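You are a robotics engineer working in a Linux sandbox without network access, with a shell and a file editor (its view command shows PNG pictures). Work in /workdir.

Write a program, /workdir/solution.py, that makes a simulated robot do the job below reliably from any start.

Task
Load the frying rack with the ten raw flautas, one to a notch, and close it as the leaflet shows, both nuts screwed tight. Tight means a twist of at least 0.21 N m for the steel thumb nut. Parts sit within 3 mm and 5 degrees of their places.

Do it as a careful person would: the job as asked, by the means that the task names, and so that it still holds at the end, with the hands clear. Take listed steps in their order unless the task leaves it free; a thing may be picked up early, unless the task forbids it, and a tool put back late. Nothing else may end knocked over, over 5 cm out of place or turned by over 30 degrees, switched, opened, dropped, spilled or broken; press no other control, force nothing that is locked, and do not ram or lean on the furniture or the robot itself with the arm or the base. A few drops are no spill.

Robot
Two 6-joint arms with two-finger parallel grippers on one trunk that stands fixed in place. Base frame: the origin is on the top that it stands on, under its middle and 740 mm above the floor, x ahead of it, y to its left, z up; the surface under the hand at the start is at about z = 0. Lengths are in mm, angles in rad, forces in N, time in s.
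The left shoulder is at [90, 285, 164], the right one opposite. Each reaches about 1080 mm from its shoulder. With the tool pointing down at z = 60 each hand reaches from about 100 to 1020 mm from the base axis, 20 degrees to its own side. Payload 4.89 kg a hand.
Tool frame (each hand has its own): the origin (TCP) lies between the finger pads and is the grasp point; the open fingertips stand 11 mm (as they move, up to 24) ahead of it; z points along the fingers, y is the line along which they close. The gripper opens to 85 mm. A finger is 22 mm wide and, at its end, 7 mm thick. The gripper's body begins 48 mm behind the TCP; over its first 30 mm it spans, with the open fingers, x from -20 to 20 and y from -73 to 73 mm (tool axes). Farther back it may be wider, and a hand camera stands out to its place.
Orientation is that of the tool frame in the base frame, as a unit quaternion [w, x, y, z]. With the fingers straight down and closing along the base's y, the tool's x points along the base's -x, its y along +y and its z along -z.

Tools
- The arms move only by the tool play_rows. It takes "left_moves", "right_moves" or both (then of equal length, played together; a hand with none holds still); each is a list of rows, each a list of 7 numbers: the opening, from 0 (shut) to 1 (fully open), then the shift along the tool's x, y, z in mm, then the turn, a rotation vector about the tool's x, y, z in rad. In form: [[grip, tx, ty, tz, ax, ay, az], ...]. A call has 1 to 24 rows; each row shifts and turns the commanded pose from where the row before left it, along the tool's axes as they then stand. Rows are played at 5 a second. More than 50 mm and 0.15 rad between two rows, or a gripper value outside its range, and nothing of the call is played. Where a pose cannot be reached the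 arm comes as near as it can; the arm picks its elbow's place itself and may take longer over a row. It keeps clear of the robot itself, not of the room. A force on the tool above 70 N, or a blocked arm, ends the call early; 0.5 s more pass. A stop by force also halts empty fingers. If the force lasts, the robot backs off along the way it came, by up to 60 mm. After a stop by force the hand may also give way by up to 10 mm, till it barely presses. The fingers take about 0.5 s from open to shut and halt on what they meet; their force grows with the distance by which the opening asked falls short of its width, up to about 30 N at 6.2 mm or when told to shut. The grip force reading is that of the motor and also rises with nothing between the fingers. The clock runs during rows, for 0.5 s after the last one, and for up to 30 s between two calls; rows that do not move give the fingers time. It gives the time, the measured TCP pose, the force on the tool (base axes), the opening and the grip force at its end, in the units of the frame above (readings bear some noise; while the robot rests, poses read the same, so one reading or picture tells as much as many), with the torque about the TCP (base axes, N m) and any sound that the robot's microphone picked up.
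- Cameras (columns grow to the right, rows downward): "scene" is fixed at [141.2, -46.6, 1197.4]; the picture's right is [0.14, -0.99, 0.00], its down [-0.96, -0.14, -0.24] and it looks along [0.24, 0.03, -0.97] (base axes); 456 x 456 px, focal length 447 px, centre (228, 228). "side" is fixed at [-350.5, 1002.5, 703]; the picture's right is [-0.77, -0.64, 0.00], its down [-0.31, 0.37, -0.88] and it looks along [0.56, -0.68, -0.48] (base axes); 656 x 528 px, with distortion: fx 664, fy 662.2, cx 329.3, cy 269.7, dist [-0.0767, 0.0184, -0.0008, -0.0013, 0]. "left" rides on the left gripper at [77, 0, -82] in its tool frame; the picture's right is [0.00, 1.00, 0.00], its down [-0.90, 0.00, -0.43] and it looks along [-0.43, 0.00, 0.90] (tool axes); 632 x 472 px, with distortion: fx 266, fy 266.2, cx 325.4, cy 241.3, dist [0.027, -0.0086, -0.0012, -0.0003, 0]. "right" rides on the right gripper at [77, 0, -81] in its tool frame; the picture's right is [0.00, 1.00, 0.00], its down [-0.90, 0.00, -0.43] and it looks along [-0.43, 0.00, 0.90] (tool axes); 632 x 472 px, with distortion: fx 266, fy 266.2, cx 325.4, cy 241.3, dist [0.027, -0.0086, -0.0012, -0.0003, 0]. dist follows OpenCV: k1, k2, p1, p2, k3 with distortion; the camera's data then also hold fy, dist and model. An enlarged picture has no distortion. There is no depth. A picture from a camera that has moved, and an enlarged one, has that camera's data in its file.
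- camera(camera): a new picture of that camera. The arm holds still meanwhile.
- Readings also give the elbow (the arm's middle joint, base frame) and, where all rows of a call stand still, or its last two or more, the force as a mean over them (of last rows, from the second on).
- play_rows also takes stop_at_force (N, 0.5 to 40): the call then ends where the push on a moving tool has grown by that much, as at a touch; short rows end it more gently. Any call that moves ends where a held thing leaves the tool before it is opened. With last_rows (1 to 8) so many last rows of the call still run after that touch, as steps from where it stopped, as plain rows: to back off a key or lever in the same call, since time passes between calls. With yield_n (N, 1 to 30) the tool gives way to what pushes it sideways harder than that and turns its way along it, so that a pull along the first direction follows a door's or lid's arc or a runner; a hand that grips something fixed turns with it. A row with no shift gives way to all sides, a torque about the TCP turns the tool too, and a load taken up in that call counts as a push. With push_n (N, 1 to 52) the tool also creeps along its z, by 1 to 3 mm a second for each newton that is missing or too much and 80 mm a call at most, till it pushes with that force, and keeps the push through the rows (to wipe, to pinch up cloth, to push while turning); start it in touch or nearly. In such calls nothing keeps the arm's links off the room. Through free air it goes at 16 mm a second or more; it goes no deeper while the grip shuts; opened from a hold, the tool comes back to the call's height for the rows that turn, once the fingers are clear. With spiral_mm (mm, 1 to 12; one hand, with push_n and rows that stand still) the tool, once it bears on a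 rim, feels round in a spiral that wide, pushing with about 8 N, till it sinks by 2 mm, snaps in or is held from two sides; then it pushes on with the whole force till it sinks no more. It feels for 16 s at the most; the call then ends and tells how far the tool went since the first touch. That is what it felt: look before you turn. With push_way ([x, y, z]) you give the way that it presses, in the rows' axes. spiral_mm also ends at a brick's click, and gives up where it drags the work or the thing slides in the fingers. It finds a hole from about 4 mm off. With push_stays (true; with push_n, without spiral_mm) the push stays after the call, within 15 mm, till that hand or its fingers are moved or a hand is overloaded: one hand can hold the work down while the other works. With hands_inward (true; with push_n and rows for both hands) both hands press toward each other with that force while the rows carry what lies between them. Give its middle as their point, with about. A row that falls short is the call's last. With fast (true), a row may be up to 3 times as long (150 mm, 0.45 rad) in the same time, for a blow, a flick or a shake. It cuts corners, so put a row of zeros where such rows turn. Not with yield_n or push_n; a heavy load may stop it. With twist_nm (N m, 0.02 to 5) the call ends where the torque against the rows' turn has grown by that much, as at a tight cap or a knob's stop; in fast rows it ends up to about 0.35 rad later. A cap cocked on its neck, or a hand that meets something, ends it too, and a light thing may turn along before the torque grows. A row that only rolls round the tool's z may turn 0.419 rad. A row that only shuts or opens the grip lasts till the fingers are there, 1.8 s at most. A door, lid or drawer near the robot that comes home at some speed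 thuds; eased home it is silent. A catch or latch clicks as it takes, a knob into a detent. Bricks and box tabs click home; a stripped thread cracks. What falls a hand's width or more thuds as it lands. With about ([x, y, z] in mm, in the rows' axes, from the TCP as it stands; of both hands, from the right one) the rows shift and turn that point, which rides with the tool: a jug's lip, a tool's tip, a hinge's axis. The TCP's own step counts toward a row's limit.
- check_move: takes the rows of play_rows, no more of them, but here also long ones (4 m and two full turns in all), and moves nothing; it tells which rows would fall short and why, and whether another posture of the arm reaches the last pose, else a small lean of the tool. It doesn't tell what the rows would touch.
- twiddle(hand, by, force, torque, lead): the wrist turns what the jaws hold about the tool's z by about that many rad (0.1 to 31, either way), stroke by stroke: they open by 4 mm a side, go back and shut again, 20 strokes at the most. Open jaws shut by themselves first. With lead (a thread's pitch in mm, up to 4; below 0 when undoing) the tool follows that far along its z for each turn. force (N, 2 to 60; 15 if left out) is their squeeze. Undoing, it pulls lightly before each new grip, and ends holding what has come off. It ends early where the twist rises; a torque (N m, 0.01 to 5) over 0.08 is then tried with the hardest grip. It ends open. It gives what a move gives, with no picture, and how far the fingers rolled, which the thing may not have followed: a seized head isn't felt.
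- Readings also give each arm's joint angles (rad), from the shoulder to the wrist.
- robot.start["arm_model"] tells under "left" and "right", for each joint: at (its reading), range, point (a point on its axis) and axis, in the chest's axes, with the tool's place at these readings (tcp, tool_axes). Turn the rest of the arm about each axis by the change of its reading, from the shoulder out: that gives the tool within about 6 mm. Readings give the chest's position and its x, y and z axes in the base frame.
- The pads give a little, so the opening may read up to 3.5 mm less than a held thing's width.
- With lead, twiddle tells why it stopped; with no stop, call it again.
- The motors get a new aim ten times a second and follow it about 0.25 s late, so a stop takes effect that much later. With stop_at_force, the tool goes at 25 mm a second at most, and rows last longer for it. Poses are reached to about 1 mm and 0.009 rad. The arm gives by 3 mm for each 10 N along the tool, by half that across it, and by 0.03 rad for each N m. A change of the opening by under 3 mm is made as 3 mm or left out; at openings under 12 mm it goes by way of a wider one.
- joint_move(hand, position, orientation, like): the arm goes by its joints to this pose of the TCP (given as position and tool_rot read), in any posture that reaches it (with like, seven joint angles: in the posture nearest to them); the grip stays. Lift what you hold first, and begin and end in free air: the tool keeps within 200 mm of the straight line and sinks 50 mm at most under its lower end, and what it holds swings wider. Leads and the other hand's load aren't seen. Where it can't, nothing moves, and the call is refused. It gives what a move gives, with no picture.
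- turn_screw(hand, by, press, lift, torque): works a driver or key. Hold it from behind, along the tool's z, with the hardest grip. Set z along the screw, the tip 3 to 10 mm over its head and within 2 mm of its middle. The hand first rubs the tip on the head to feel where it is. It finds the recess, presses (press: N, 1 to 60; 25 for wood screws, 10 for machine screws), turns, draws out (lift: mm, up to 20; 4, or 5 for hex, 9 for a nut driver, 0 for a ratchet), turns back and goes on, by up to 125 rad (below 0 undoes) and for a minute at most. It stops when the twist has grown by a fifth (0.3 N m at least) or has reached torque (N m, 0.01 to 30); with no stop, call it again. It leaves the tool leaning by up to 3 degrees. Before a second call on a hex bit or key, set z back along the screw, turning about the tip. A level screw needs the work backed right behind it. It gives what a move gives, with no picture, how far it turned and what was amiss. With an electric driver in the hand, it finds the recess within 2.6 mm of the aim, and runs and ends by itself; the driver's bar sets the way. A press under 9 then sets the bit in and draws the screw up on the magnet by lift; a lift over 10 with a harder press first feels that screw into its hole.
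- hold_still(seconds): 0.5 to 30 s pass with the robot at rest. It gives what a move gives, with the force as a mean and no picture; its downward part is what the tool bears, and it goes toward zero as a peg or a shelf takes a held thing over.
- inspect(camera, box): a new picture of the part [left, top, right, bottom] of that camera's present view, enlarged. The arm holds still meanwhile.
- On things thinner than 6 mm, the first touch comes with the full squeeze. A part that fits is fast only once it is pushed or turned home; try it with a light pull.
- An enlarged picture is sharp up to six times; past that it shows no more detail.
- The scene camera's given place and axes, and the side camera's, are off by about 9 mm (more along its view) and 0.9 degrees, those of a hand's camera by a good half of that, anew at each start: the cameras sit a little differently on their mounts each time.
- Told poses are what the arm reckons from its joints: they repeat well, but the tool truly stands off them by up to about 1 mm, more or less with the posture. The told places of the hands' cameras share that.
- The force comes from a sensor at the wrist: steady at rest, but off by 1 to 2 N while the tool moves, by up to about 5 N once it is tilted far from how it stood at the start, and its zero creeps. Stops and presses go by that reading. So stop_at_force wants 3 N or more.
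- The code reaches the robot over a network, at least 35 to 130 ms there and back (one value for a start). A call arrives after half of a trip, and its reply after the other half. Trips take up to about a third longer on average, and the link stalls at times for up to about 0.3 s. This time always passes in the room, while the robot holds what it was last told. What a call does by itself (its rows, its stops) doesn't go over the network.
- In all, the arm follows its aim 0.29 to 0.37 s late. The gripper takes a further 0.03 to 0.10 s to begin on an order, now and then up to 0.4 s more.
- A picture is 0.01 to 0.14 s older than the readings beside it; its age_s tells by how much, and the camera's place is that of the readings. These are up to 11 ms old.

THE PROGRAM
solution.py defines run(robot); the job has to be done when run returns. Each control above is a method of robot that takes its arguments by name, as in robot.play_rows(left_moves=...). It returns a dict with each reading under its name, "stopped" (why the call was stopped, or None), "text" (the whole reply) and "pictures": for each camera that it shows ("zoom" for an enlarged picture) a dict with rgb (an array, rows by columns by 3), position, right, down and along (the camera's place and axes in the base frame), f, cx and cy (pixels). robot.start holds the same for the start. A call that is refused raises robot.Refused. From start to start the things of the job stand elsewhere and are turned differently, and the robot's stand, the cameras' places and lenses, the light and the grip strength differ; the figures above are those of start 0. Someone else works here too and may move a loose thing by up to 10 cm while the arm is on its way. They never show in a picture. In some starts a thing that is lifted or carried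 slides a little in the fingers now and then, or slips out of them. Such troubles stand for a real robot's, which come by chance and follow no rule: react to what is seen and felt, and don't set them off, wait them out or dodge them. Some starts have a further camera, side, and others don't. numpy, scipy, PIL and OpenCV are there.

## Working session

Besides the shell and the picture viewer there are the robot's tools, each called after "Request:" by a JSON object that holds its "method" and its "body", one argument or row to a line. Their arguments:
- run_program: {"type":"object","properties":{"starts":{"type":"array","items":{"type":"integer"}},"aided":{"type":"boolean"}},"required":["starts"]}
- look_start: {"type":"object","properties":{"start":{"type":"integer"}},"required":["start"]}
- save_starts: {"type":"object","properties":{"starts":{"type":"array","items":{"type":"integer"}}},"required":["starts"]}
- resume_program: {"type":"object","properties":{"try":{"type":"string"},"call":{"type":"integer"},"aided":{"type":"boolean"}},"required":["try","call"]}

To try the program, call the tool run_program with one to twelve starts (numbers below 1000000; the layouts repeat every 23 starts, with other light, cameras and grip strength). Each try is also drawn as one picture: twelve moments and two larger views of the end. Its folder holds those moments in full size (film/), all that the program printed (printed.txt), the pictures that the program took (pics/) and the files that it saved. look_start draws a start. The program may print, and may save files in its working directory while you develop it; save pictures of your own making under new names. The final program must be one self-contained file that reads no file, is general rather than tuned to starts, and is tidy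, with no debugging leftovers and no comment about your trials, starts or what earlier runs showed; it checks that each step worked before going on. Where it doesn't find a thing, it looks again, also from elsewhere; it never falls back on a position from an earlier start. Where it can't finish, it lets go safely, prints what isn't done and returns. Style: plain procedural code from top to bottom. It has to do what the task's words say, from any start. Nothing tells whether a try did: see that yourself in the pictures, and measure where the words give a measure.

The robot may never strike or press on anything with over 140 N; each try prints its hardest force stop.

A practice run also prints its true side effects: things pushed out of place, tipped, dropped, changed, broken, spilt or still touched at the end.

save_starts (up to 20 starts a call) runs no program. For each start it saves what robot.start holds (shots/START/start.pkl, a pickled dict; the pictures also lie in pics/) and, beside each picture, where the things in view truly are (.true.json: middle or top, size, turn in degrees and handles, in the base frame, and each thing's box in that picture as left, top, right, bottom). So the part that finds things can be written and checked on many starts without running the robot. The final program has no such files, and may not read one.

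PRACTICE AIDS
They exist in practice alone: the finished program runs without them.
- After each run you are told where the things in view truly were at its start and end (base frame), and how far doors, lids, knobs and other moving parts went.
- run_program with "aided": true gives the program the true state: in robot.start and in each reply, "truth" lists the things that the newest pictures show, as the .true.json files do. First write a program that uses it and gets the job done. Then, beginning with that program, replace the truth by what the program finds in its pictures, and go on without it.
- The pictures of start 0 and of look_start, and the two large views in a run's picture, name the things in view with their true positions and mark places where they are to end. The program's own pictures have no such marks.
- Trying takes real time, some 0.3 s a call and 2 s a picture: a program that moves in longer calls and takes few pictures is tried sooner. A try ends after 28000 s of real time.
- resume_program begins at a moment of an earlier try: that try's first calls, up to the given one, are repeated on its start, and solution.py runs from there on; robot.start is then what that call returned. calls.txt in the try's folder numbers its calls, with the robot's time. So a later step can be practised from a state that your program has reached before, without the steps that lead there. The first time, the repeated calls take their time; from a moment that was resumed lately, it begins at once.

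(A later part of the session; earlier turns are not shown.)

```bash
cd /workdir; cat src/e_find.py
```

```text
# ---------------------------------------------------------------- finding things
COUNT = {"base": 1, "tray": 1, "board": 1, "grid": 1, "tier": 1, "handle": 1, "spacer": 4, "nut": 2, "flauta": 10}
LEAST_LIKENESS = {"base": 0.5, "tray": 0.5, "board": 0.5, "grid": 0.55, "tier": 0.55, "handle": 0.5, "spacer": 0.6,
                  "nut": 0.55, "flauta": 0.58}
LEVELS = {"grid": (20, 0, 45), "tier": (20, 0, 45), "handle": (8, 0, 30), "spacer": (0, 55),
          "nut": (0, 70), "flauta": (8, 45)}  # on which parts are looked for; after the first, those of fallen ones
TILT = {"grid": 0.1, "tier": 0.1, "handle": 0.12, "spacer": 0.45, "nut": 0.45, "flauta": 0.25}  # usual in a fallen part
SMALL, PLATES = ("spacer", "nut"), ("grid", "tier", "handle")
DRILL = [(340, 0, 0.25, 0), (270, 1.4, 0.25, 0.35), (330, 1.4, 0.55, -0.3), (270, 0, -0.1, 0), (330, -1.4, 0.55, 0.3),
         (270, -1.4, 0.1, -0.35), (260, 0, 0.5, 0), (300, 0.7, 0.3, 0), (300, -0.7, 0.3, 0)]


def parts_of(*kinds):
    return [part for part in S["parts"] if part["kind"] in kinds]


def loose(*kinds):
    return [part for part in parts_of(*kinds) if "seat" not in part and part is not S["held"]]


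def missing(kind):
    return COUNT[kind] - len(parts_of(kind))


def forget(part):
    S["parts"] = [other for other in S["parts"] if other is not part]
    S["last seen"][part["kind"]] = place_of(part)[:2]
    S["to seek"].add(part["kind"])


def move_rack(frame):
    S["rack"]["frame"] = flat(*frame[:3, 3], heading(frame))
    for part in S["parts"]:
        if "seat" in part:
            part["frame"] = S["rack"]["frame"] @ part["seat"]


def viewing(target, away, yaw, pitch, aside=0.0):
    """The tool frame at which the camera has a point so far away, above the fingers in its picture."""
    T = pointing([0, 0, 0], yaw, pitch)
    camera = camera_frame(T)
    return shift(*target - away * camera[:3, :3] @ unit(np.array([aside, -0.2, 1.0])) - camera[:3, 3]) @ T


def go_if_clear(goal):
    if clearance(goal, S["opening"][S["hand"]], obstacles(), loaded=True) > 25 and reachable(goal):
        travel(goal)
        return True
    return False


def look_at(target, away, margin, twist=0.0):
    """A picture of a point, from above or as nearly so as the arm allows; None if it allows none."""
    if not S["held"] and target[1] * SIDE[S["hand"]] > 170:
        use("left" if target[1] > 0 else "right")
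    outward = np.arctan2(*(target - shoulder())[1::-1])
    for yaw, pitch in itertools.product((0, 0.7, -0.7), (0.25, 0.45, 0.65, 0.05)):
        if go_if_clear(viewing(target, away, outward + twist + yaw, pitch + 0.3 * abs(twist))):
            return shoot(target, margin)
    return None


def look_for(kind, target, away, margin, twist):
    """A picture of a point in which a new part may be; one of metal is easily mistaken for bits of the others."""
    picture = look_at(target, away, margin, twist)
    if picture and kind != "flauta":
        picture["known"] = [part for part in parts_of("base", "flauta", *PLATES) if (kind in SMALL or "homes" in S)
                            and in_view(picture, project(picture, part_skin(part))).any()]
    return picture


def rests(kind, fallen):
    """The ways in which a part may rest on the level z = 0, as groups of frames."""
    def turned(frame, n, span=np.pi):
        return [turn(z=angle) @ frame for angle in np.arange(n) * span / n]

    if kind == "spacer":
        return [[shift(z=15)], turned(shift(z=10.5) @ ALONG_X, 15)]
    if kind == "nut":
        return [[shift(z=14)], [shift(z=6) @ turn(x=np.pi)], turned(shift(z=13.5) @ ALONG_X, 24, 2 * np.pi),
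                turned(shift(z=14.7) @ turn(y=1.035), 24, 2 * np.pi)]
    if kind == "flauta":
        return [turned(shift(z=11.5), 60)]
    toppled = shift(z=12.7) @ turn(x=1.618) if kind == "handle" else shift(z=10) @ turn(x=0.33)
    return [turned(np.eye(4), 90)] + ([turned(toppled, 180, 2 * np.pi)] if fallen else [])


def fitted(part, pictures, slack, others):
    """A part fitted to pictures, at about the tilt that it has."""
    kind = part["kind"]
    tilt = 0.1 * TILT[kind] if part.get("askew") else 0.02 if kind == "flauta" else 0
    yaw = 0.1 if kind in SMALL else 0.05 if kind == "flauta" else 0.02
    return fit(part, pictures, [slack, slack, slack, tilt, tilt, yaw], others=others)


def fitted_askew(part, pictures, slack):
    """A part that may have fallen, fitted to pictures from many tilts. It counts as level unless a tilt suits them
    clearly better. The grid's rods look alike, so it is also tried a rod further each way."""
    def tilted(start, angle):
        frame = nudged(start, shift(*start[:3, 3]), [0, 0, 0, tilt * np.cos(angle), tilt * np.sin(angle), 0])
        return fit(dict(part, frame=frame, askew=True), pictures, [slack] * 3 + [tilt / 2, tilt / 2, tilt / 3], others=others)

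    tilt, others = TILT[part["kind"]], covers(part["kind"])
    level = shift(*place_of(part)) @ part["rest"]
    starts = [level @ shift(x) for x in ((0, -ROD_PITCH, ROD_PITCH) if part["kind"] == "grid" else (0,))]
    found = [fitted(dict(part, frame=start, askew=False), pictures, slack, others) for start in starts]
    found += [tilted(start, angle) for start in starts for angle in np.arange(6) * np.pi / 3]
    return max(found, key=lambda part: part["likeness"] - 0.07 * part["askew"])


def covers(kind):
    """The solids that may hide a new part of a kind."""
    kinds = ("base", "handle") if kind in PLATES else ("base", "flauta") + PLATES if kind == "board" else ("base",) + PLATES
    return solids_of(part for part in S["parts"] if "seat" in part or part["kind"] in kinds and part["kind"] != kind)


def refit(part, pictures, slack):
    """Corrects the place of a part by new pictures. Gives whether they show it."""
    found = fitted(part, pictures, slack, solids_but(part))
    if found["likeness"] < LEAST_LIKENESS[part["kind"]] - 0.08:
        return False
    part.update(found)
    return True


def propped(part, eye):
    """The part slid along its line of sight to the lowest place where it shows and is clear of all known things;
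    None if it is one of those."""
    def near(solids):
        return [solid for solid in solids if distance(solid, frames[:, :3, 3]).min() < norm(points).max()]

    kind, ray, points = part["kind"], eye - place_of(part), kind_skin(part["kind"])
    levels = np.arange(8 if kind == "flauta" and missing("board") else 0, 101, 2) - part_skin(part)[:, 2].min()
    frames = np.array([shift(*ray * level / ray[2]) @ part["frame"] for level in levels])
    solids, cores = solids_but(), np.array([apply(frame, points[::4] / 2) for frame in frames])
    for peer in near(solids_of(parts_of(*SMALL) if kind in SMALL else parts_of(kind))):
        if np.mean(distance(peer, cores) < 0, 1).max() > 0.5:
            return None
    frames = frames[~hidden(frames[:, :3, 3] + 11 * unit(ray), eye, solids)]
    solids = near(solids) if len(frames) else []
    return next((dict(part, frame=frame) for frame in frames if gap(apply(frame, points), solids, 0.0) > -1.9), None)


def candidates(picture, kind, spot, level, fallen=False):
    """The parts of a kind that a picture may show on about a level, the likeliest first."""
    reach, count, keep = (62, 3, 16) if kind in SMALL else (72, 10, 40) if kind == "flauta" else (200, 6, 12)
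    tiles = [spot + [x, y, level] for x, y in itertools.product(2 * reach * np.arange(-2, 3), repeat=2)]
    tiles = [tile for tile in tiles if in_view(picture, project(picture, tile), -40)] if reach < 100 else [tiles[12]]
    sought = dict(kind=kind, shape=rack_shape(False, True)) if kind == "base" else dict(kind=kind)
    rough = [part for tile in tiles for group in rests(kind, fallen)
             for part in sweep(picture, [dict(sought, frame=shift(*tile) @ T) for T in group], reach, count)]
    rough = (part for part in likeliest_first(rough) if in_view(picture, project(picture, place_of(part)), 20)
             and distance(BACK_WALL, place_of(part)) > -10)
    if reach < 100:
        rough = filter(None, (propped(part, picture["frame"][:3, 3]) for part in rough if coloured(picture, part, []) > 0.1))
    found = [fitted(part, [picture], 1.5 if kind in SMALL else 4, [] if kind == "base" else covers(kind))
             for part in itertools.islice(rough, keep)]
    return likeliest_first(dict(part, rest=shift(*-place_of(part)) @ part["frame"]) for part in found
                           if part["likeness"] > LEAST_LIKENESS[kind] - 0.3)


def likeliest_first(parts):
    return sorted(parts, key=lambda part: -part["likeness"])


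def among(part, others):
    """Whether one of the others is of a part's kind and in its place."""
    return any(other["kind"] == part["kind"] and norm(place_of(other) - place_of(part)) < 12 for other in others)


def is_sure(part):
    return part["likeness"] > LEAST_LIKENESS[part["kind"]]


def has_room(part):
    """Whether a part can be where it seems to be. It may have pushed its neighbours aside a little."""
    fixed = [TABLE] + solids_of(other for other in S["parts"] if "seat" in other or other is S["rack"])
    if gap(part_skin(part), fixed) < -7 or distance(BACK_WALL, place_of(part)) < -10:
        return False
    if part["kind"] in PLATES:
        return all(norm(place_of(part) - place_of(other)) > 40 for other in loose(*PLATES))
    return gap(part_skin(part), solids_but()) > -10 and not among(part, S["parts"])


def shows_whole(picture, part):
    points = part_skin(part)
    return in_view(picture, project(picture, points)).all() and not hidden(points, picture["frame"][:3, 3], picture["hands"]).any()


def examined(part, picture):
    """A part that a picture may show, as two views agree on it once it has been seen from near; None if no two do."""
    kind, size, views = part["kind"], norm(kind_skin(part["kind"])).max(), [picture]
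    for twist in (-0.9, 0.9, 0.0):
        view = look_for(kind, place_of(part), 200 + size, 45 + size, twist)
        if view:
            found = [(fitted_askew(part, [other, view], 6), other) for other in views]
            best = likeliest_first(dict(seen, likeness=min(likeness(p, seen, covers(kind)) for p in (other, view)))
                                   for seen, other in found)[0]
            if best["likeness"] > LEAST_LIKENESS[kind] - 0.05:
                return best
            if max(best["likeness"], part["likeness"] - 0.4) < 0.3:
                return None
            views.append(view)
    return None


def note(part, picture, fallen):
    """Adds a part that a picture may show to the known ones, after a closer look if there is any doubt. Gives whether
    it is there."""
    if fallen or part["likeness"] < LEAST_LIKENESS[part["kind"]] + 0.15 or not shows_whole(picture, part):
        part = examined(part, picture)
    if part is None or not has_room(part):
        return False
    S["parts"].append(part)
    return True


def note_all(picture, kinds, spot, n, fallen, mistakes):
    """Notes the missing parts that a picture shows on their n-th level. Of doubtful ones only the likeliest are
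    examined, and none that has turned out a mistake before."""
    def is_new(part):
        return missing(part["kind"]) and has_room(part) and not among(part, mistakes)

    found, doubtful = [], []
    for kind in kinds:
        if missing(kind) and n < len(LEVELS[kind]):
            found += candidates(picture, kind, spot, LEVELS[kind][n], fallen)
    for part in likeliest_first(found):
        if is_new(part) and is_sure(part) and not note(part, picture, fallen):
            mistakes.append(part)
        elif is_new(part) and not among(part, doubtful):
            doubtful.append(part)
    doubtful = [fitted_askew(part, [picture], 3) for part in list(filter(is_new, doubtful))[:5]]
    for part in likeliest_first(doubtful)[:2]:
        if is_new(part) and part["likeness"] > LEAST_LIKENESS[part["kind"]] - 0.12 and not note(part, picture, True):
            mistakes.append(part)


def spots(hint, spacing):
    """Points all over the table, the nearest to a hint first."""
    grid = [hint + spacing * np.array([0.87 * i, j + i % 2 / 2]) for i in range(-4, 5) for j in range(-7, 8)]
    grid = np.unique(np.clip([p for p in grid if 0 < p[0] < 600 and abs(p[1]) < 680], [90, -580], [480, 580]), axis=0)
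    return [np.append(p, 0) for p in sorted(grid, key=lambda p: norm(p - hint))]


def search(kinds, wanted, fallen):
    """Looks over the table for parts of these kinds, first where they were last seen, till none of the wanted kinds
    is missing. With fallen, they may also lie askew and on top of other things."""
    away, margin, spacing = (400, 150, 230) if kinds[0] in SMALL else (450, 230, 260)
    hint, mistakes = S["last seen"][max(wanted, key=missing)], {0.0: [], 0.8: []}
    for spot, twist in sorted(itertools.product(spots(hint, spacing), mistakes),
                              key=lambda view: norm(view[0][:2] - hint) + (250 if fallen else 500) * view[1]):
        picture = any(map(missing, wanted)) and look_for(kinds[0], spot, away, margin, twist)
        if picture:
            for part in loose(*kinds):
                if norm(place_of(part) - spot) < 160 and shows_whole(picture, part):
                    if fitted(part, [picture], 3, solids_but(part))["likeness"] < 0.35:
                        forget(part)
            for n in range(3 if fallen or twist else 1):
                note_all(picture, kinds, spot, n, fallen, mistakes[twist])
    S["to seek"] -= set(wanted)


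def find_under(parts, kind):
    """Looks for the tray or board on which these parts lie; the job can be done without it."""
    if parts and missing(kind):
        spot = np.mean([place_of(part) for part in parts], 0) * [1, 1, 0]
        picture = look_at(spot, 450, 230)
        for part in filter(is_sure, candidates(picture, kind, spot, 0)[:1] if picture else []):
            S["parts"].append(dict(part, frame=flat(*place_of(part)[:2], 0, heading(part["frame"]))))


def find_rack():
    """Looks for the rack, first where it was last seen."""
    known = S["rack"]["frame"]
    for twist in (0.0, 0.8):
        for spot in spots(known[:2, 3], 260)[:7]:
            picture = look_at(spot, 460, 245, twist)
            found = picture and candidates(picture, "base", spot, 0)
            if found and is_sure(found[0]):
                yaw = heading(known) + wrap(heading(found[0]["frame"]) - heading(known), np.pi)
                move_rack(flat(*place_of(found[0])[:2], 0, yaw))
                S["rack is"] = "just found"
                return
    raise GiveUp("the rack isn't to be found")


def rack_shape(dots, plates):
    """The rack with all that is in it. Its dots, which a load shades, and the plates' edges are looked for as told."""
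    load = [dict(solid, seen=solid["seen"] and plates and part["kind"] != "flauta") for part in S["parts"]
            if "seat" in part for solid in solids_of([dict(part, frame=part["seat"])])]
    return [solid if dots or not load else dict(solid, holes=[]) for solid in SHAPES["base"]] + load


def follow_rack(picture, slack, by_posts):
    """Corrects the place of the rack by a picture; by_posts leaves out the plates, which have play on them. A slack
    under 1 mm means that the rack was seen there a moment ago."""
    def fit_rack(rack, slack, plates):
        rack = dict(rack, shape=rack_shape(True, plates))
        return fit(rack, [picture], [slack, slack, 0.25, 0, 0, slack / 150], others=others)

    others = solids_of(part for part in S["parts"] if "seat" not in part and part is not S["rack"])
    known = flat(*place_of(S["rack"])[:2], S["floor"][S["hand"]], heading(S["rack"]["frame"]))
    found = fit_rack(dict(S["rack"], frame=known), slack, True)
    least = 0.35 if S["rack is"] == "just found" or slack < 1 else 0.5
    if likeness(picture, dict(found, shape=rack_shape(False, True), play=1.0), others) < least:
        S["rack is"] = "lost"
        raise Setback("the rack isn't where it was")
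    move_rack((fit_rack(found, 0.5, False) if by_posts else found)["frame"])


def calibrate():
    """Finds how the working hand's camera truly sits, from pictures of the rack from many sides."""
    anchors, sightings = DOTS[[0, 4, 40, 44, 80, 84]], []
    scale = np.array([8, 8, 8, 0.012, 0.012, 0.012])

    def misses(x):
        mount, points = shift(*x[:3]) @ turn(*x[3:6]), apply(flat(*x[6:]), anchors)
        return np.concatenate([0.3 * x[:6] / scale] + [
            (project(dict(picture, frame=picture["tool"] @ CAMERA @ mount), points) - pixels).ravel()
            * pixel_size(picture, points[0]) for picture, pixels in sightings])

    for away, yaw, pitch, aside in DRILL * 3:
        middle = place_of(S["rack"]) + [0, 0, 8]
        outward = np.arctan2(*(middle - shoulder())[1::-1])
        if not go_if_clear(viewing(middle, away, outward / 2 + yaw * SIDE[S["hand"]], pitch, aside * SIDE[S["hand"]])):
            continue
        picture = shoot(middle, 150)
        guesses = [dict(S["rack"], frame=S["rack"]["frame"] @ turn(z=angle)) for angle in (-0.025, 0, 0.025)]
        slack = [3, 3, 5, 0.015, 0.015, 0.02]
        found = max((fit(part, [picture], slack) for part in sweep(picture, guesses, 35, 6)), key=lambda part: part["likeness"])
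        found = fit(found, [picture], slack)
        if found["likeness"] < 0.6:
            find_rack()
            continue
        sightings.append((picture, project(picture, apply(found["frame"], anchors))))
        while True:
            best = least_squares(misses, [0] * 6 + [*place_of(found), heading(found["frame"])],
                                 x_scale=[*scale, 8, 8, 8, 0.012])
            if best.fun.std() < 0.45 or len(sightings) == 1:
                break
            sightings.pop(0)
        S["mount"][S["hand"]] = shift(*best.x[:3]) @ turn(*best.x[3:6])
        move_rack(flat(*best.x[6:]))
        S["floor"][S["hand"]] = best.x[8]
        if len(sightings) >= 6:
            return
    raise GiveUp("the %s camera couldn't be calibrated" % S["hand"])
```

```bash
cd /workdir; sed -n 1,330p src/f_job.py
```

```text
# ---------------------------------------------------------------- taking things
WIDTH = {"flauta": 23.2, "spacer": 22, "nut": 27, "tier": 14, "grid": 44.4, "handle": 18}  # between the pads
SPARE = {"flauta": 14, "spacer": 16, "nut": 15, "tier": 16, "grid": 10, "handle": 22}  # more opening to come near it
RELEASE = {"flauta": 5, "spacer": 8, "nut": 9, "tier": 10, "grid": 8, "handle": 16}  # more opening to let it go
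GIVE = {"flauta": (6, 0, 0.8, 0, 0.012, 0), "spacer": (4, 0, 3.5, 0, 0.1, 0), "nut": (4, 0, 3.5, 0, 0.1, 0),
        "tier": (4, 0, 3.5, 0, 0.1, 0), "grid": (4, 0, 3.5, 0.03, 0.1, 0), "handle": (0.7, 0, 3.5, 0.08, 0.004, 0)}  # in a grip
GRIPS = {  # cost, where the fingertips are along the part, across it and up it, and the hand's pitch
    "flauta": [(0, 20, 0, -4, 0.26), (1, 20, 0, -3, 0.5), (2, 0, 0, -5, 0), (7, 0, 0, -2.5, 0), (8, 34, 0, -4, 0.26),
               (8, -30, 0, -5, 0), (11, 30, 0, -2.5, 0), (12, 52, 0, -3, 0), (13, 52, 0, -3, -0.4)]
    + [(14 + 2 * z + x / 15, x, 0, z, 0) for z in (0, 1.5, 3) for x in (0, 30)],
    "tier": [(abs(x) / 6 + 0.7 * (z + 3) + 20 * abs(pitch), x, 0, z, pitch)
             for x, z, pitch in itertools.product((0, -25, 25, -45, 45), (-3, 1.5, 4), (0, -0.3, 0.3))],
    "grid": [(3 * abs(n) + 0.7 * (z + 3) + 20 * abs(pitch), x, n * ROD_PITCH, z, pitch)
             for x, n, z, pitch in itertools.product((-22.5, 22.5), range(-2, 3), (-3, 1, 2.4), (0, -0.3, 0.3))],
    "handle": [(abs(x) / 5 + 0.4 * (z + 14) + 20 * abs(pitch), x, 0, z, pitch)
               for x, z, pitch in itertools.product((0, -20, 20), (-10, -3), (0, -0.3, 0.3))]}
SOFT_GRIP = 21.7  # the opening that holds a flauta without denting it
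PITCHES = (-0.73, 1.02)  # between which the hand keeps off the table


def holds(part):
    if part["kind"] == "flauta":
        return reading("grip_force") > 1.5 or reading("width") > S["opening"][S["hand"]] + 1
    return abs(reading("width") - part["width"]) < 4.5


def shut_on(part):
    """Shuts the fingers on a part. A flauta is thinner from some sides; the opening is made to suit it."""
    set_opening(SOFT_GRIP if part["kind"] == "flauta" else 0)
    while part["kind"] == "flauta" and reading("grip_force") < 3 and S["opening"][S["hand"]] > SOFT_GRIP - 2:
        opening = S["opening"][S["hand"]] - (5 - reading("grip_force")) / 4.5
        set_opening(opening + 6)
        set_opening(opening)


def upright_pitch(axis):
    """The hand's pitch at which a spacer or nut stands upright, by its axis in the tool's frame."""
    return np.arctan2(axis[0], -axis[2])


def detour(kind, axis):
    """The cost of the leaning and the new grips that follow once a spacer or nut is held with this axis."""
    pitch = wrap(upright_pitch(axis), np.pi if kind == "spacer" else 2 * np.pi)
    if PITCHES[0] < pitch < PITCHES[1]:
        return 0 if abs(pitch) < 0.03 else 1 + abs(pitch) + (kind == "nut")
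    return 5 if PITCHES[0] - np.pi / 2 < pitch < PITCHES[1] + np.pi / 2 else 12


def small_grips(part):
    """Ways to take a spacer or nut: from any side if it stands; if it lies, across its axis or else by its ends."""
    def fingertips(tip, yaw):
        return raised(pointing(tip, yaw, pitch), floor + 2.5 + 11 * abs(np.sin(pitch)))

    kind, middle, axis = part["kind"], place_of(part), part["frame"][:3, 2]
    width, floor, stands = WIDTH[kind], part_skin(part)[:, 2].min(), abs(axis[2]) > 0.98
    yaws = np.arange(24) * np.pi / 12 if stands else np.arctan2(axis[1], axis[0]) + np.array([0, np.pi])
    for yaw, pitch in itertools.product(yaws, (0, 0.3, 0.5, 0.7, 0.9, 1, -0.3, -0.5, -0.66)):
        hand = pointing(middle, yaw, pitch)[:3, :3]
        cost = abs(pitch) + detour(kind, axis @ hand)
        if stands:
            yield cost, fingertips(middle + [0, 0, 3 if kind == "spacer" else -3], yaw), width
            continue
        yield cost, fingertips(middle + 5 * hand[:, 2], yaw), width
        for aside, roll in itertools.product((-11, 0, 11) if kind == "spacer" else (0,), (-0.45, 0, 0.45)):
            tips = fingertips(middle + aside * axis + 4 * hand[:, 2], yaw)
            yield abs(pitch) + abs(roll) + 9, nudged(tips, part["frame"], [0, 0, 0, 0, 0, roll]), width
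        if abs(axis[2]) < 0.2:
            centre, length = (middle, 30) if kind == "spacer" else (middle - 4 * axis, 20)
            yield abs(pitch) + 8, fingertips(centre, yaw + np.pi / 2), length


def grips(part):
    """Ways to take a part: their cost, the tool frame as shifted to the fingertips, and the width between the pads.
    Flautas and the handle's bar are round, so the hand may roll about them."""
    kind, frame, rolls = part["kind"], part["frame"], [(0, 0)]
    if kind in SMALL:
        return list(small_grips(part))
    rolled = roll_of(frame)
    if kind == "flauta":
        rolls = [(12 * abs(roll), roll - rolled) for roll in (0, -0.4, 0.4)]
    if kind == "handle":
        frame, rolls = frame @ shift(z=BAR), [(12 * abs(roll - rolled), roll - rolled) for roll in (0, -0.2, 0.2)]
    return [(cost + more, frame @ turn(x=roll) @ turn(z=angle + np.pi / 2 * (kind == "grid")) @ pointing(tips, 0, pitch),
             WIDTH[kind]) for cost, *tips, pitch in GRIPS[kind] for more, roll in rolls for angle in (0, np.pi)]


def effort(T):
    """How awkward a tool frame is for the working arm."""
    arm = posture(T)
    return 99.0 if arm is None else 0.12 * arm[1] ** 2 + norm(T[:2, 3] - shoulder()[:2]) / 700


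def best_first(options, room):
    """Goes through options that begin with their cost, the cheapest first. The function room gives an option's
    clearance; a small one adds to its cost, and none rules it out."""
    waiting, options = [], sorted((option for option in options if option[0] < 50), key=lambda option: option[0])
    for option in options + [(np.inf,)]:
        waiting.sort(key=lambda entry: entry[0])
        while waiting and waiting[0][0] <= option[0]:
            yield waiting.pop(0)[1]
        free = room(option) if option[0] < np.inf else 0
        if free > 1:
            waiting.append((option[0] + 4 / min(free, 10) - 0.4, option))


def hands_for(parts):
    """Puts the hands to work in turn, first the one that suits these parts."""
    sides = np.array([place_of(part)[1] for part in parts])
    left_first = sides.max() > -100 if parts[0]["kind"] == "flauta" else sides.mean() > 150
    for hand in ("left", "right") if left_first else ("right", "left"):
        use(hand, wide=max(sides * SIDE[hand]) > 200)
        yield hand


def way_in(frames, opening, solids):
    """The least clearance of the empty hand at these tool frames and on its way to the first of them."""
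    free = np.inf
    for T in frames + [frames[0] @ shift(z=-back) for back in (25, 60, 130)]:
        free = min(free, clearance(T, opening, solids)) if free > 1 else free
    return free


def choose_grip(parts):
    """The part to take, the tool frame to take it with and its width there, with a hand opened for it; or None.
    The more setbacks a step has had, the more chance has a say, so that the same grip isn't tried over and over."""
    random = np.random.default_rng(S["setbacks"])
    for hand in hands_for(parts):
        options = []
        for part in parts:
            for (cost, tips, width), tight in itertools.product(grips(part), (False, True)):
                grip = raised(tips, 2.2 + 11 * abs(tips[2, 0])) @ shift(z=-fingertip(width))
                cost += effort(grip) + 2 * part.get("failures", 0) + 5 * tight
                cost += random.uniform(0, 3 * np.clip(S["setbacks"] - 1, 0, 4))
                options.append((cost, part, grip, width, width + (5.5 if tight else SPARE[part["kind"]])))
        for _, part, grip, width, opening in itertools.islice(
                best_first(options, lambda option: way_in([option[2]], option[4], obstacles(option[1]))), 150):
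            if abs(opening - S["opening"][hand]) > 0.1:
                set_opening(opening)
            if reachable(*(grip @ shift(z=z) for z in (-130, -60, 6))):
                return part, grip, width
    return None


def drag(part):
    """Draws a part out of a spot that is too tight for the fingers, with their shut tips pressed lightly on its top."""
    points = part_skin(part)
    middle = points[norm((points - place_of(part))[:, :2]) < 20]
    top, things = np.append(place_of(part)[:2], middle[:, 2].max()), obstacles(part)[1:]
    ways = [30 * np.array([np.cos(angle), np.sin(angle), 0]) for angle in np.arange(12) * np.pi / 6]
    ways = [way for way in ways if min(gap(points + share * way + [0, 0, 3], things) for share in (0.3, 0.6, 1)) > -1]
    forget(part)
    for _ in hands_for([part]):
        options, solids = [], obstacles()
        for way, yaw, pitch in itertools.product(ways, np.arange(8) * np.pi / 4, (0, 0.4, 0.8)):
            T = pointing(top + [0, 0, 11 * np.sin(pitch)], yaw, pitch) @ shift(x=-11 * bool(pitch), z=-fingertip(0))
            room = gap((top + 2 * way)[None], things, 60)
            options.append((effort(T) + 2 * pitch - room / 8, T, way))
        set_opening(0)
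        for _, T, way in itertools.islice(
                best_first(options, lambda option: way_in([option[1], shift(*option[2]) @ option[1]], 0, solids)), 60):
            if reachable(T @ shift(z=-130), T, shift(*way) @ T):
                travel(T @ shift(z=-60))
                if not feel(shift(z=5) @ T, 4) and feel(shift(z=-4) @ T, 3, step=0.6):
                    feel(shift(*way) @ aim(), 10, step=2.5)
                return


def take(parts):
    """Takes the handiest of these parts."""
    choice, kind = choose_grip(parts), parts[0]["kind"]
    if not choice or choice[0].get("failures", 0) > 2:
        drag(choice[0] if choice else parts[0])
        raise Setback("the fingers had no room round a " + kind)
    part, grip, width = choice
    on_part, pictures = inverse(part["frame"]) @ grip, []
    part.update(failures=part.get("failures", 0) + 1, width=width, tries=0)
    part.pop("bound for", None)
    travel(grip @ shift(z=-130))
    for back, slack in ((130, 4.0), (45, 1.5)):
        if pictures and feel(grip @ shift(z=-back), 5):
            raise Setback("the hand met something above the " + kind)
        pictures.append(shoot(part_skin(part), 35 if kind in SMALL else 18))
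        if not refit(part, pictures, slack):
            forget(part)
            raise Setback("the %s isn't where it was" % kind)
        grip = part["frame"] @ on_part
    move(grip @ shift(z=-40))
    if feel(grip @ shift(z=4 * (kind == "handle")), 4, step=3.5) and (inverse(grip) @ tool())[2, 3] < -2.5:
        raise Setback("the fingers met something beside the " + kind)
    opening = S["opening"][S["hand"]]
    shut_on(part)
    if not holds(part):
        set_opening(opening)
        raise Setback("the fingers missed the " + kind)
    in_hand = inverse(on_part)
    in_hand[[0, 2], 3] = apply(inverse(tool()), place_of(part))[[0, 2]]
    if kind in SMALL and width == WIDTH[kind]:
        axis = in_hand[:3, 2] * (-1 if kind == "spacer" and in_hand[2, 2] > 0 else 1)
        in_hand = shift(in_hand[0, 3], 0, in_hand[2, 3]) @ turn(y=np.arctan2(axis[0], axis[2]))
    if kind == "flauta":
        in_hand = in_hand @ turn(x=np.arctan(in_hand[1, 2] / in_hand[1, 1]))
    part["taken from"] = part["frame"]
    part["in hand"], S["held"] = in_hand, part
    move(shift(z=12) @ aim(), shift(z=12) @ aim() @ shift(z=-100 if kind in SMALL else -40))


def look_in_hand(picture):
    """Sees whether the held part has slid between the fingers, and where to. Of a flauta only the half before the
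    fingers shows well, and only its slide along itself matters."""
    part = S["held"]
    kind, about, covers = part["kind"], tool() @ shift(z=fingertip(part["width"]) - 6), []
    if kind == "flauta":
        about, covers = part["frame"], [dict(box(-50, 50, -30, 30, -60, 60), frame=about @ shift(x=-55))]
    give, play_in_grip = np.array(GIVE[kind]), np.array([0, 0.15, 0, 0.002, 0, 0.002])
    kept = fit(part, [picture], 0.1 * give + play_in_grip, about, covers)
    slid = fit(dict(part, frame=shift(z=-give[2]) @ part["frame"]), [picture], give + play_in_grip, about, covers)
    found = slid if slid["likeness"] > kept["likeness"] + 0.1 else kept
    if found["likeness"] > 0.25:
        part.update({"frame": found["frame"], "in hand": inverse(tool()) @ found["frame"]})
    return found["likeness"] > 0.25


def let_go():
    set_opening(S["held"]["width"] + RELEASE[S["held"]["kind"]])
    S["held"] = None


# ---------------------------------------------------------------- putting things down
THREAD_START = 8.0  # how far above its seat a nut begins to bite
SEAM = 89.5  # the height on the posts at which the thread ends and parts may catch
PITCH_OF_THREAD, TWIST = 1.25, 0.32  # mm a turn, and N m: half as much again as counts as tight


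def free_spots(part):
    """Tool frames, with their costs, that put the held spacer or nut on the table as nearly upright as can be."""
    in_hand, things = part["in hand"], obstacles()[1:]
    upright = upright_pitch(in_hand[:3, 2])
    pitch = next(p for p in upright + np.array([0, 1, -1, 2, -2]) * np.pi / 2 if PITCHES[0] < p < PITCHES[1])
    for x, y in itertools.product(range(200, 480, 25), range(-510, 60, 25)):
        spot = np.array([x, y, 10.0])
        free = gap(spot[None], things, 110)
        for yaw in np.arange(8) * np.pi / 4 if free > 30 else ():
            T = pointing([0, 0, 0], yaw, pitch)
            lowest = apply(T @ in_hand, kind_skin(part["kind"]))[:, 2].min()
            T = shift(*np.array([x, y, -lowest]) - apply(T, in_hand[:3, 3]) * [1, 1, 0]) @ T
            yield effort(T) + norm(spot - [330, -200, 10]) / 250 + 120 / free, T


def handy(part, solids):
    """Whether a spacer or nut is so placed that the hand has ample room for one of the best grips on it."""
    ways = grips(part)
    least = min(cost for cost, _, _ in ways)
    frames = (tips @ shift(z=-fingertip(width)) for cost, tips, width in ways if cost < least + 0.2)
    return any(way_in([T], WIDTH[part["kind"]] + SPARE[part["kind"]], solids) > 8 and effort(T) < 1.2 for T in frames)


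def tipped(roll):
    """How the handle's frame moves as it is tipped over a long edge of its plate."""
    return nudged(np.eye(4), shift(y=-12.5 * np.sign(roll)), [0, 0, 0, roll, 0, 0])


def handle_spots(part):
    """Tool frames, with their costs, that stand the held handle on the table or the tray. One that was taken lying is
    put down a little tipped, and falls back on its plate."""
    ground = [TABLE] + solids_of(parts_of("tray"))
    for x, y, z, yaw in itertools.product(range(200, 480, 30), range(-480, 60, 30), (0, 8, 20), np.arange(16) * np.pi / 8):
        frame = flat(x, y, z, yaw)
        feet = apply(frame, [[along, across, 0] for along in (-85, 85) for across in (-12, 12)])
        if abs(np.min([distance(solid, feet) for solid in ground], 0)).max() < 3:
            for roll in (0, -0.15, 0.15):
                T = frame @ tipped(roll) @ inverse(part["in hand"])
                yield effort(T) + 6 * norm(lean_and_yaw(T)[0]) ** 2 + np.hypot(x - 350, y + 250) / 100, T


def home_spots(part):
    """Tool frames, with their costs, that put the held flauta, tier or grid where one of its kind has lain."""
    for frame in [home["frame"] for home in S["homes"] if home["kind"] == part["kind"]] + [part["taken from"]]:
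        cost = 5 * (norm((frame - part["taken from"])[:3, 3]) < 20) + 25 * (frame is part["taken from"])
        for angle in (0, np.pi):
            T = frame @ turn(z=angle) @ inverse(part["in hand"])
            yield cost + effort(T) + 6 * norm(lean_and_yaw(T)[0]) ** 2, T


def set_down():
    """Puts the held part down for a new grip."""
    def room(option):
        T, width = option[1], part["width"] + RELEASE[kind]
        if kind not in SMALL:
            return clearance(shift(z=6) @ T, width, [TABLE] + things, True)
        free = min(5 * clearance(T, width, [TABLE]), clearance(T, width, things, True) - 12)
        return free if free > 1 and handy(dict(part, frame=T @ part["in hand"]), things) else 0

    part, things = S["held"], obstacles()[1:]
    kind = part["kind"]
    look_in_hand(shoot(part_skin(part), 35))
    spots_for = free_spots if kind in SMALL else handle_spots if kind == "handle" else home_spots
    for _, goal in itertools.islice(best_first(spots_for(part), room), 60):
        if reachable(shift(z=60) @ goal, goal, goal @ shift(z=-70)):
            travel(shift(z=60) @ goal)
            if not feel(shift(z=6) @ goal, 4):
                feel(shift(z=-4) @ goal, 3, step=1.0)
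            let_go()
            T = part["frame"]
            if kind in SMALL:
                axis = T[:3, 2] * ([0, 0, 1] if abs(T[2, 2]) > 0.7 else [1, 1, 0])
                T[:3, :3] = Rotation.align_vectors([axis], [T[:3, 2]])[0].as_matrix() @ T[:3, :3]
            if kind == "handle" and abs(roll_of(T)) < 0.3:
                T = T @ inverse(tipped(roll_of(T)))
            part.update(frame=T, failures=-2, askew=False)
            move(aim() @ shift(z=-70))
            return
    raise GiveUp("there is no free spot for the " + kind)


def choose_seat(seat):
    """The turn of the held part on its seat that suits the arm best, and how far above the seat it is let go."""
    def room(option):
        width, strokes = WIDTH[kind] + RELEASE[kind], (0.8, -0.8) if kind == "nut" else ()
        free = clearance(option[1], width, solids) + (1 if kind == "flauta" else 0)
        way = [shift(z=z) @ option[1] for z in (15, 40, 80)] + [option[1] @ turn(z=angle) for angle in strokes]
        return min([free] + [clearance(T, width, solids) + 2 for T in way if free > 1])

    part = S["held"]
    kind, solids, options = part["kind"], obstacles(), []
    angles = np.arange(0, 6.28, np.pi / 12 if kind in SMALL else np.pi)
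    for angle, drop in itertools.product(angles, range(0, 24, 2) if kind == "spacer" else [0]):
        goal = shift(z=drop) @ S["rack"]["frame"] @ seat @ turn(z=angle) @ inverse(part["in hand"])
        if norm(lean_and_yaw(goal)[0]) < (0.05 if kind == "nut" else 1.1):
            options.append((effort(goal) + drop / 10, goal, seat @ turn(z=angle), drop))
    for _, goal, turned, drop in itertools.islice(best_first(options, room), 30):
```

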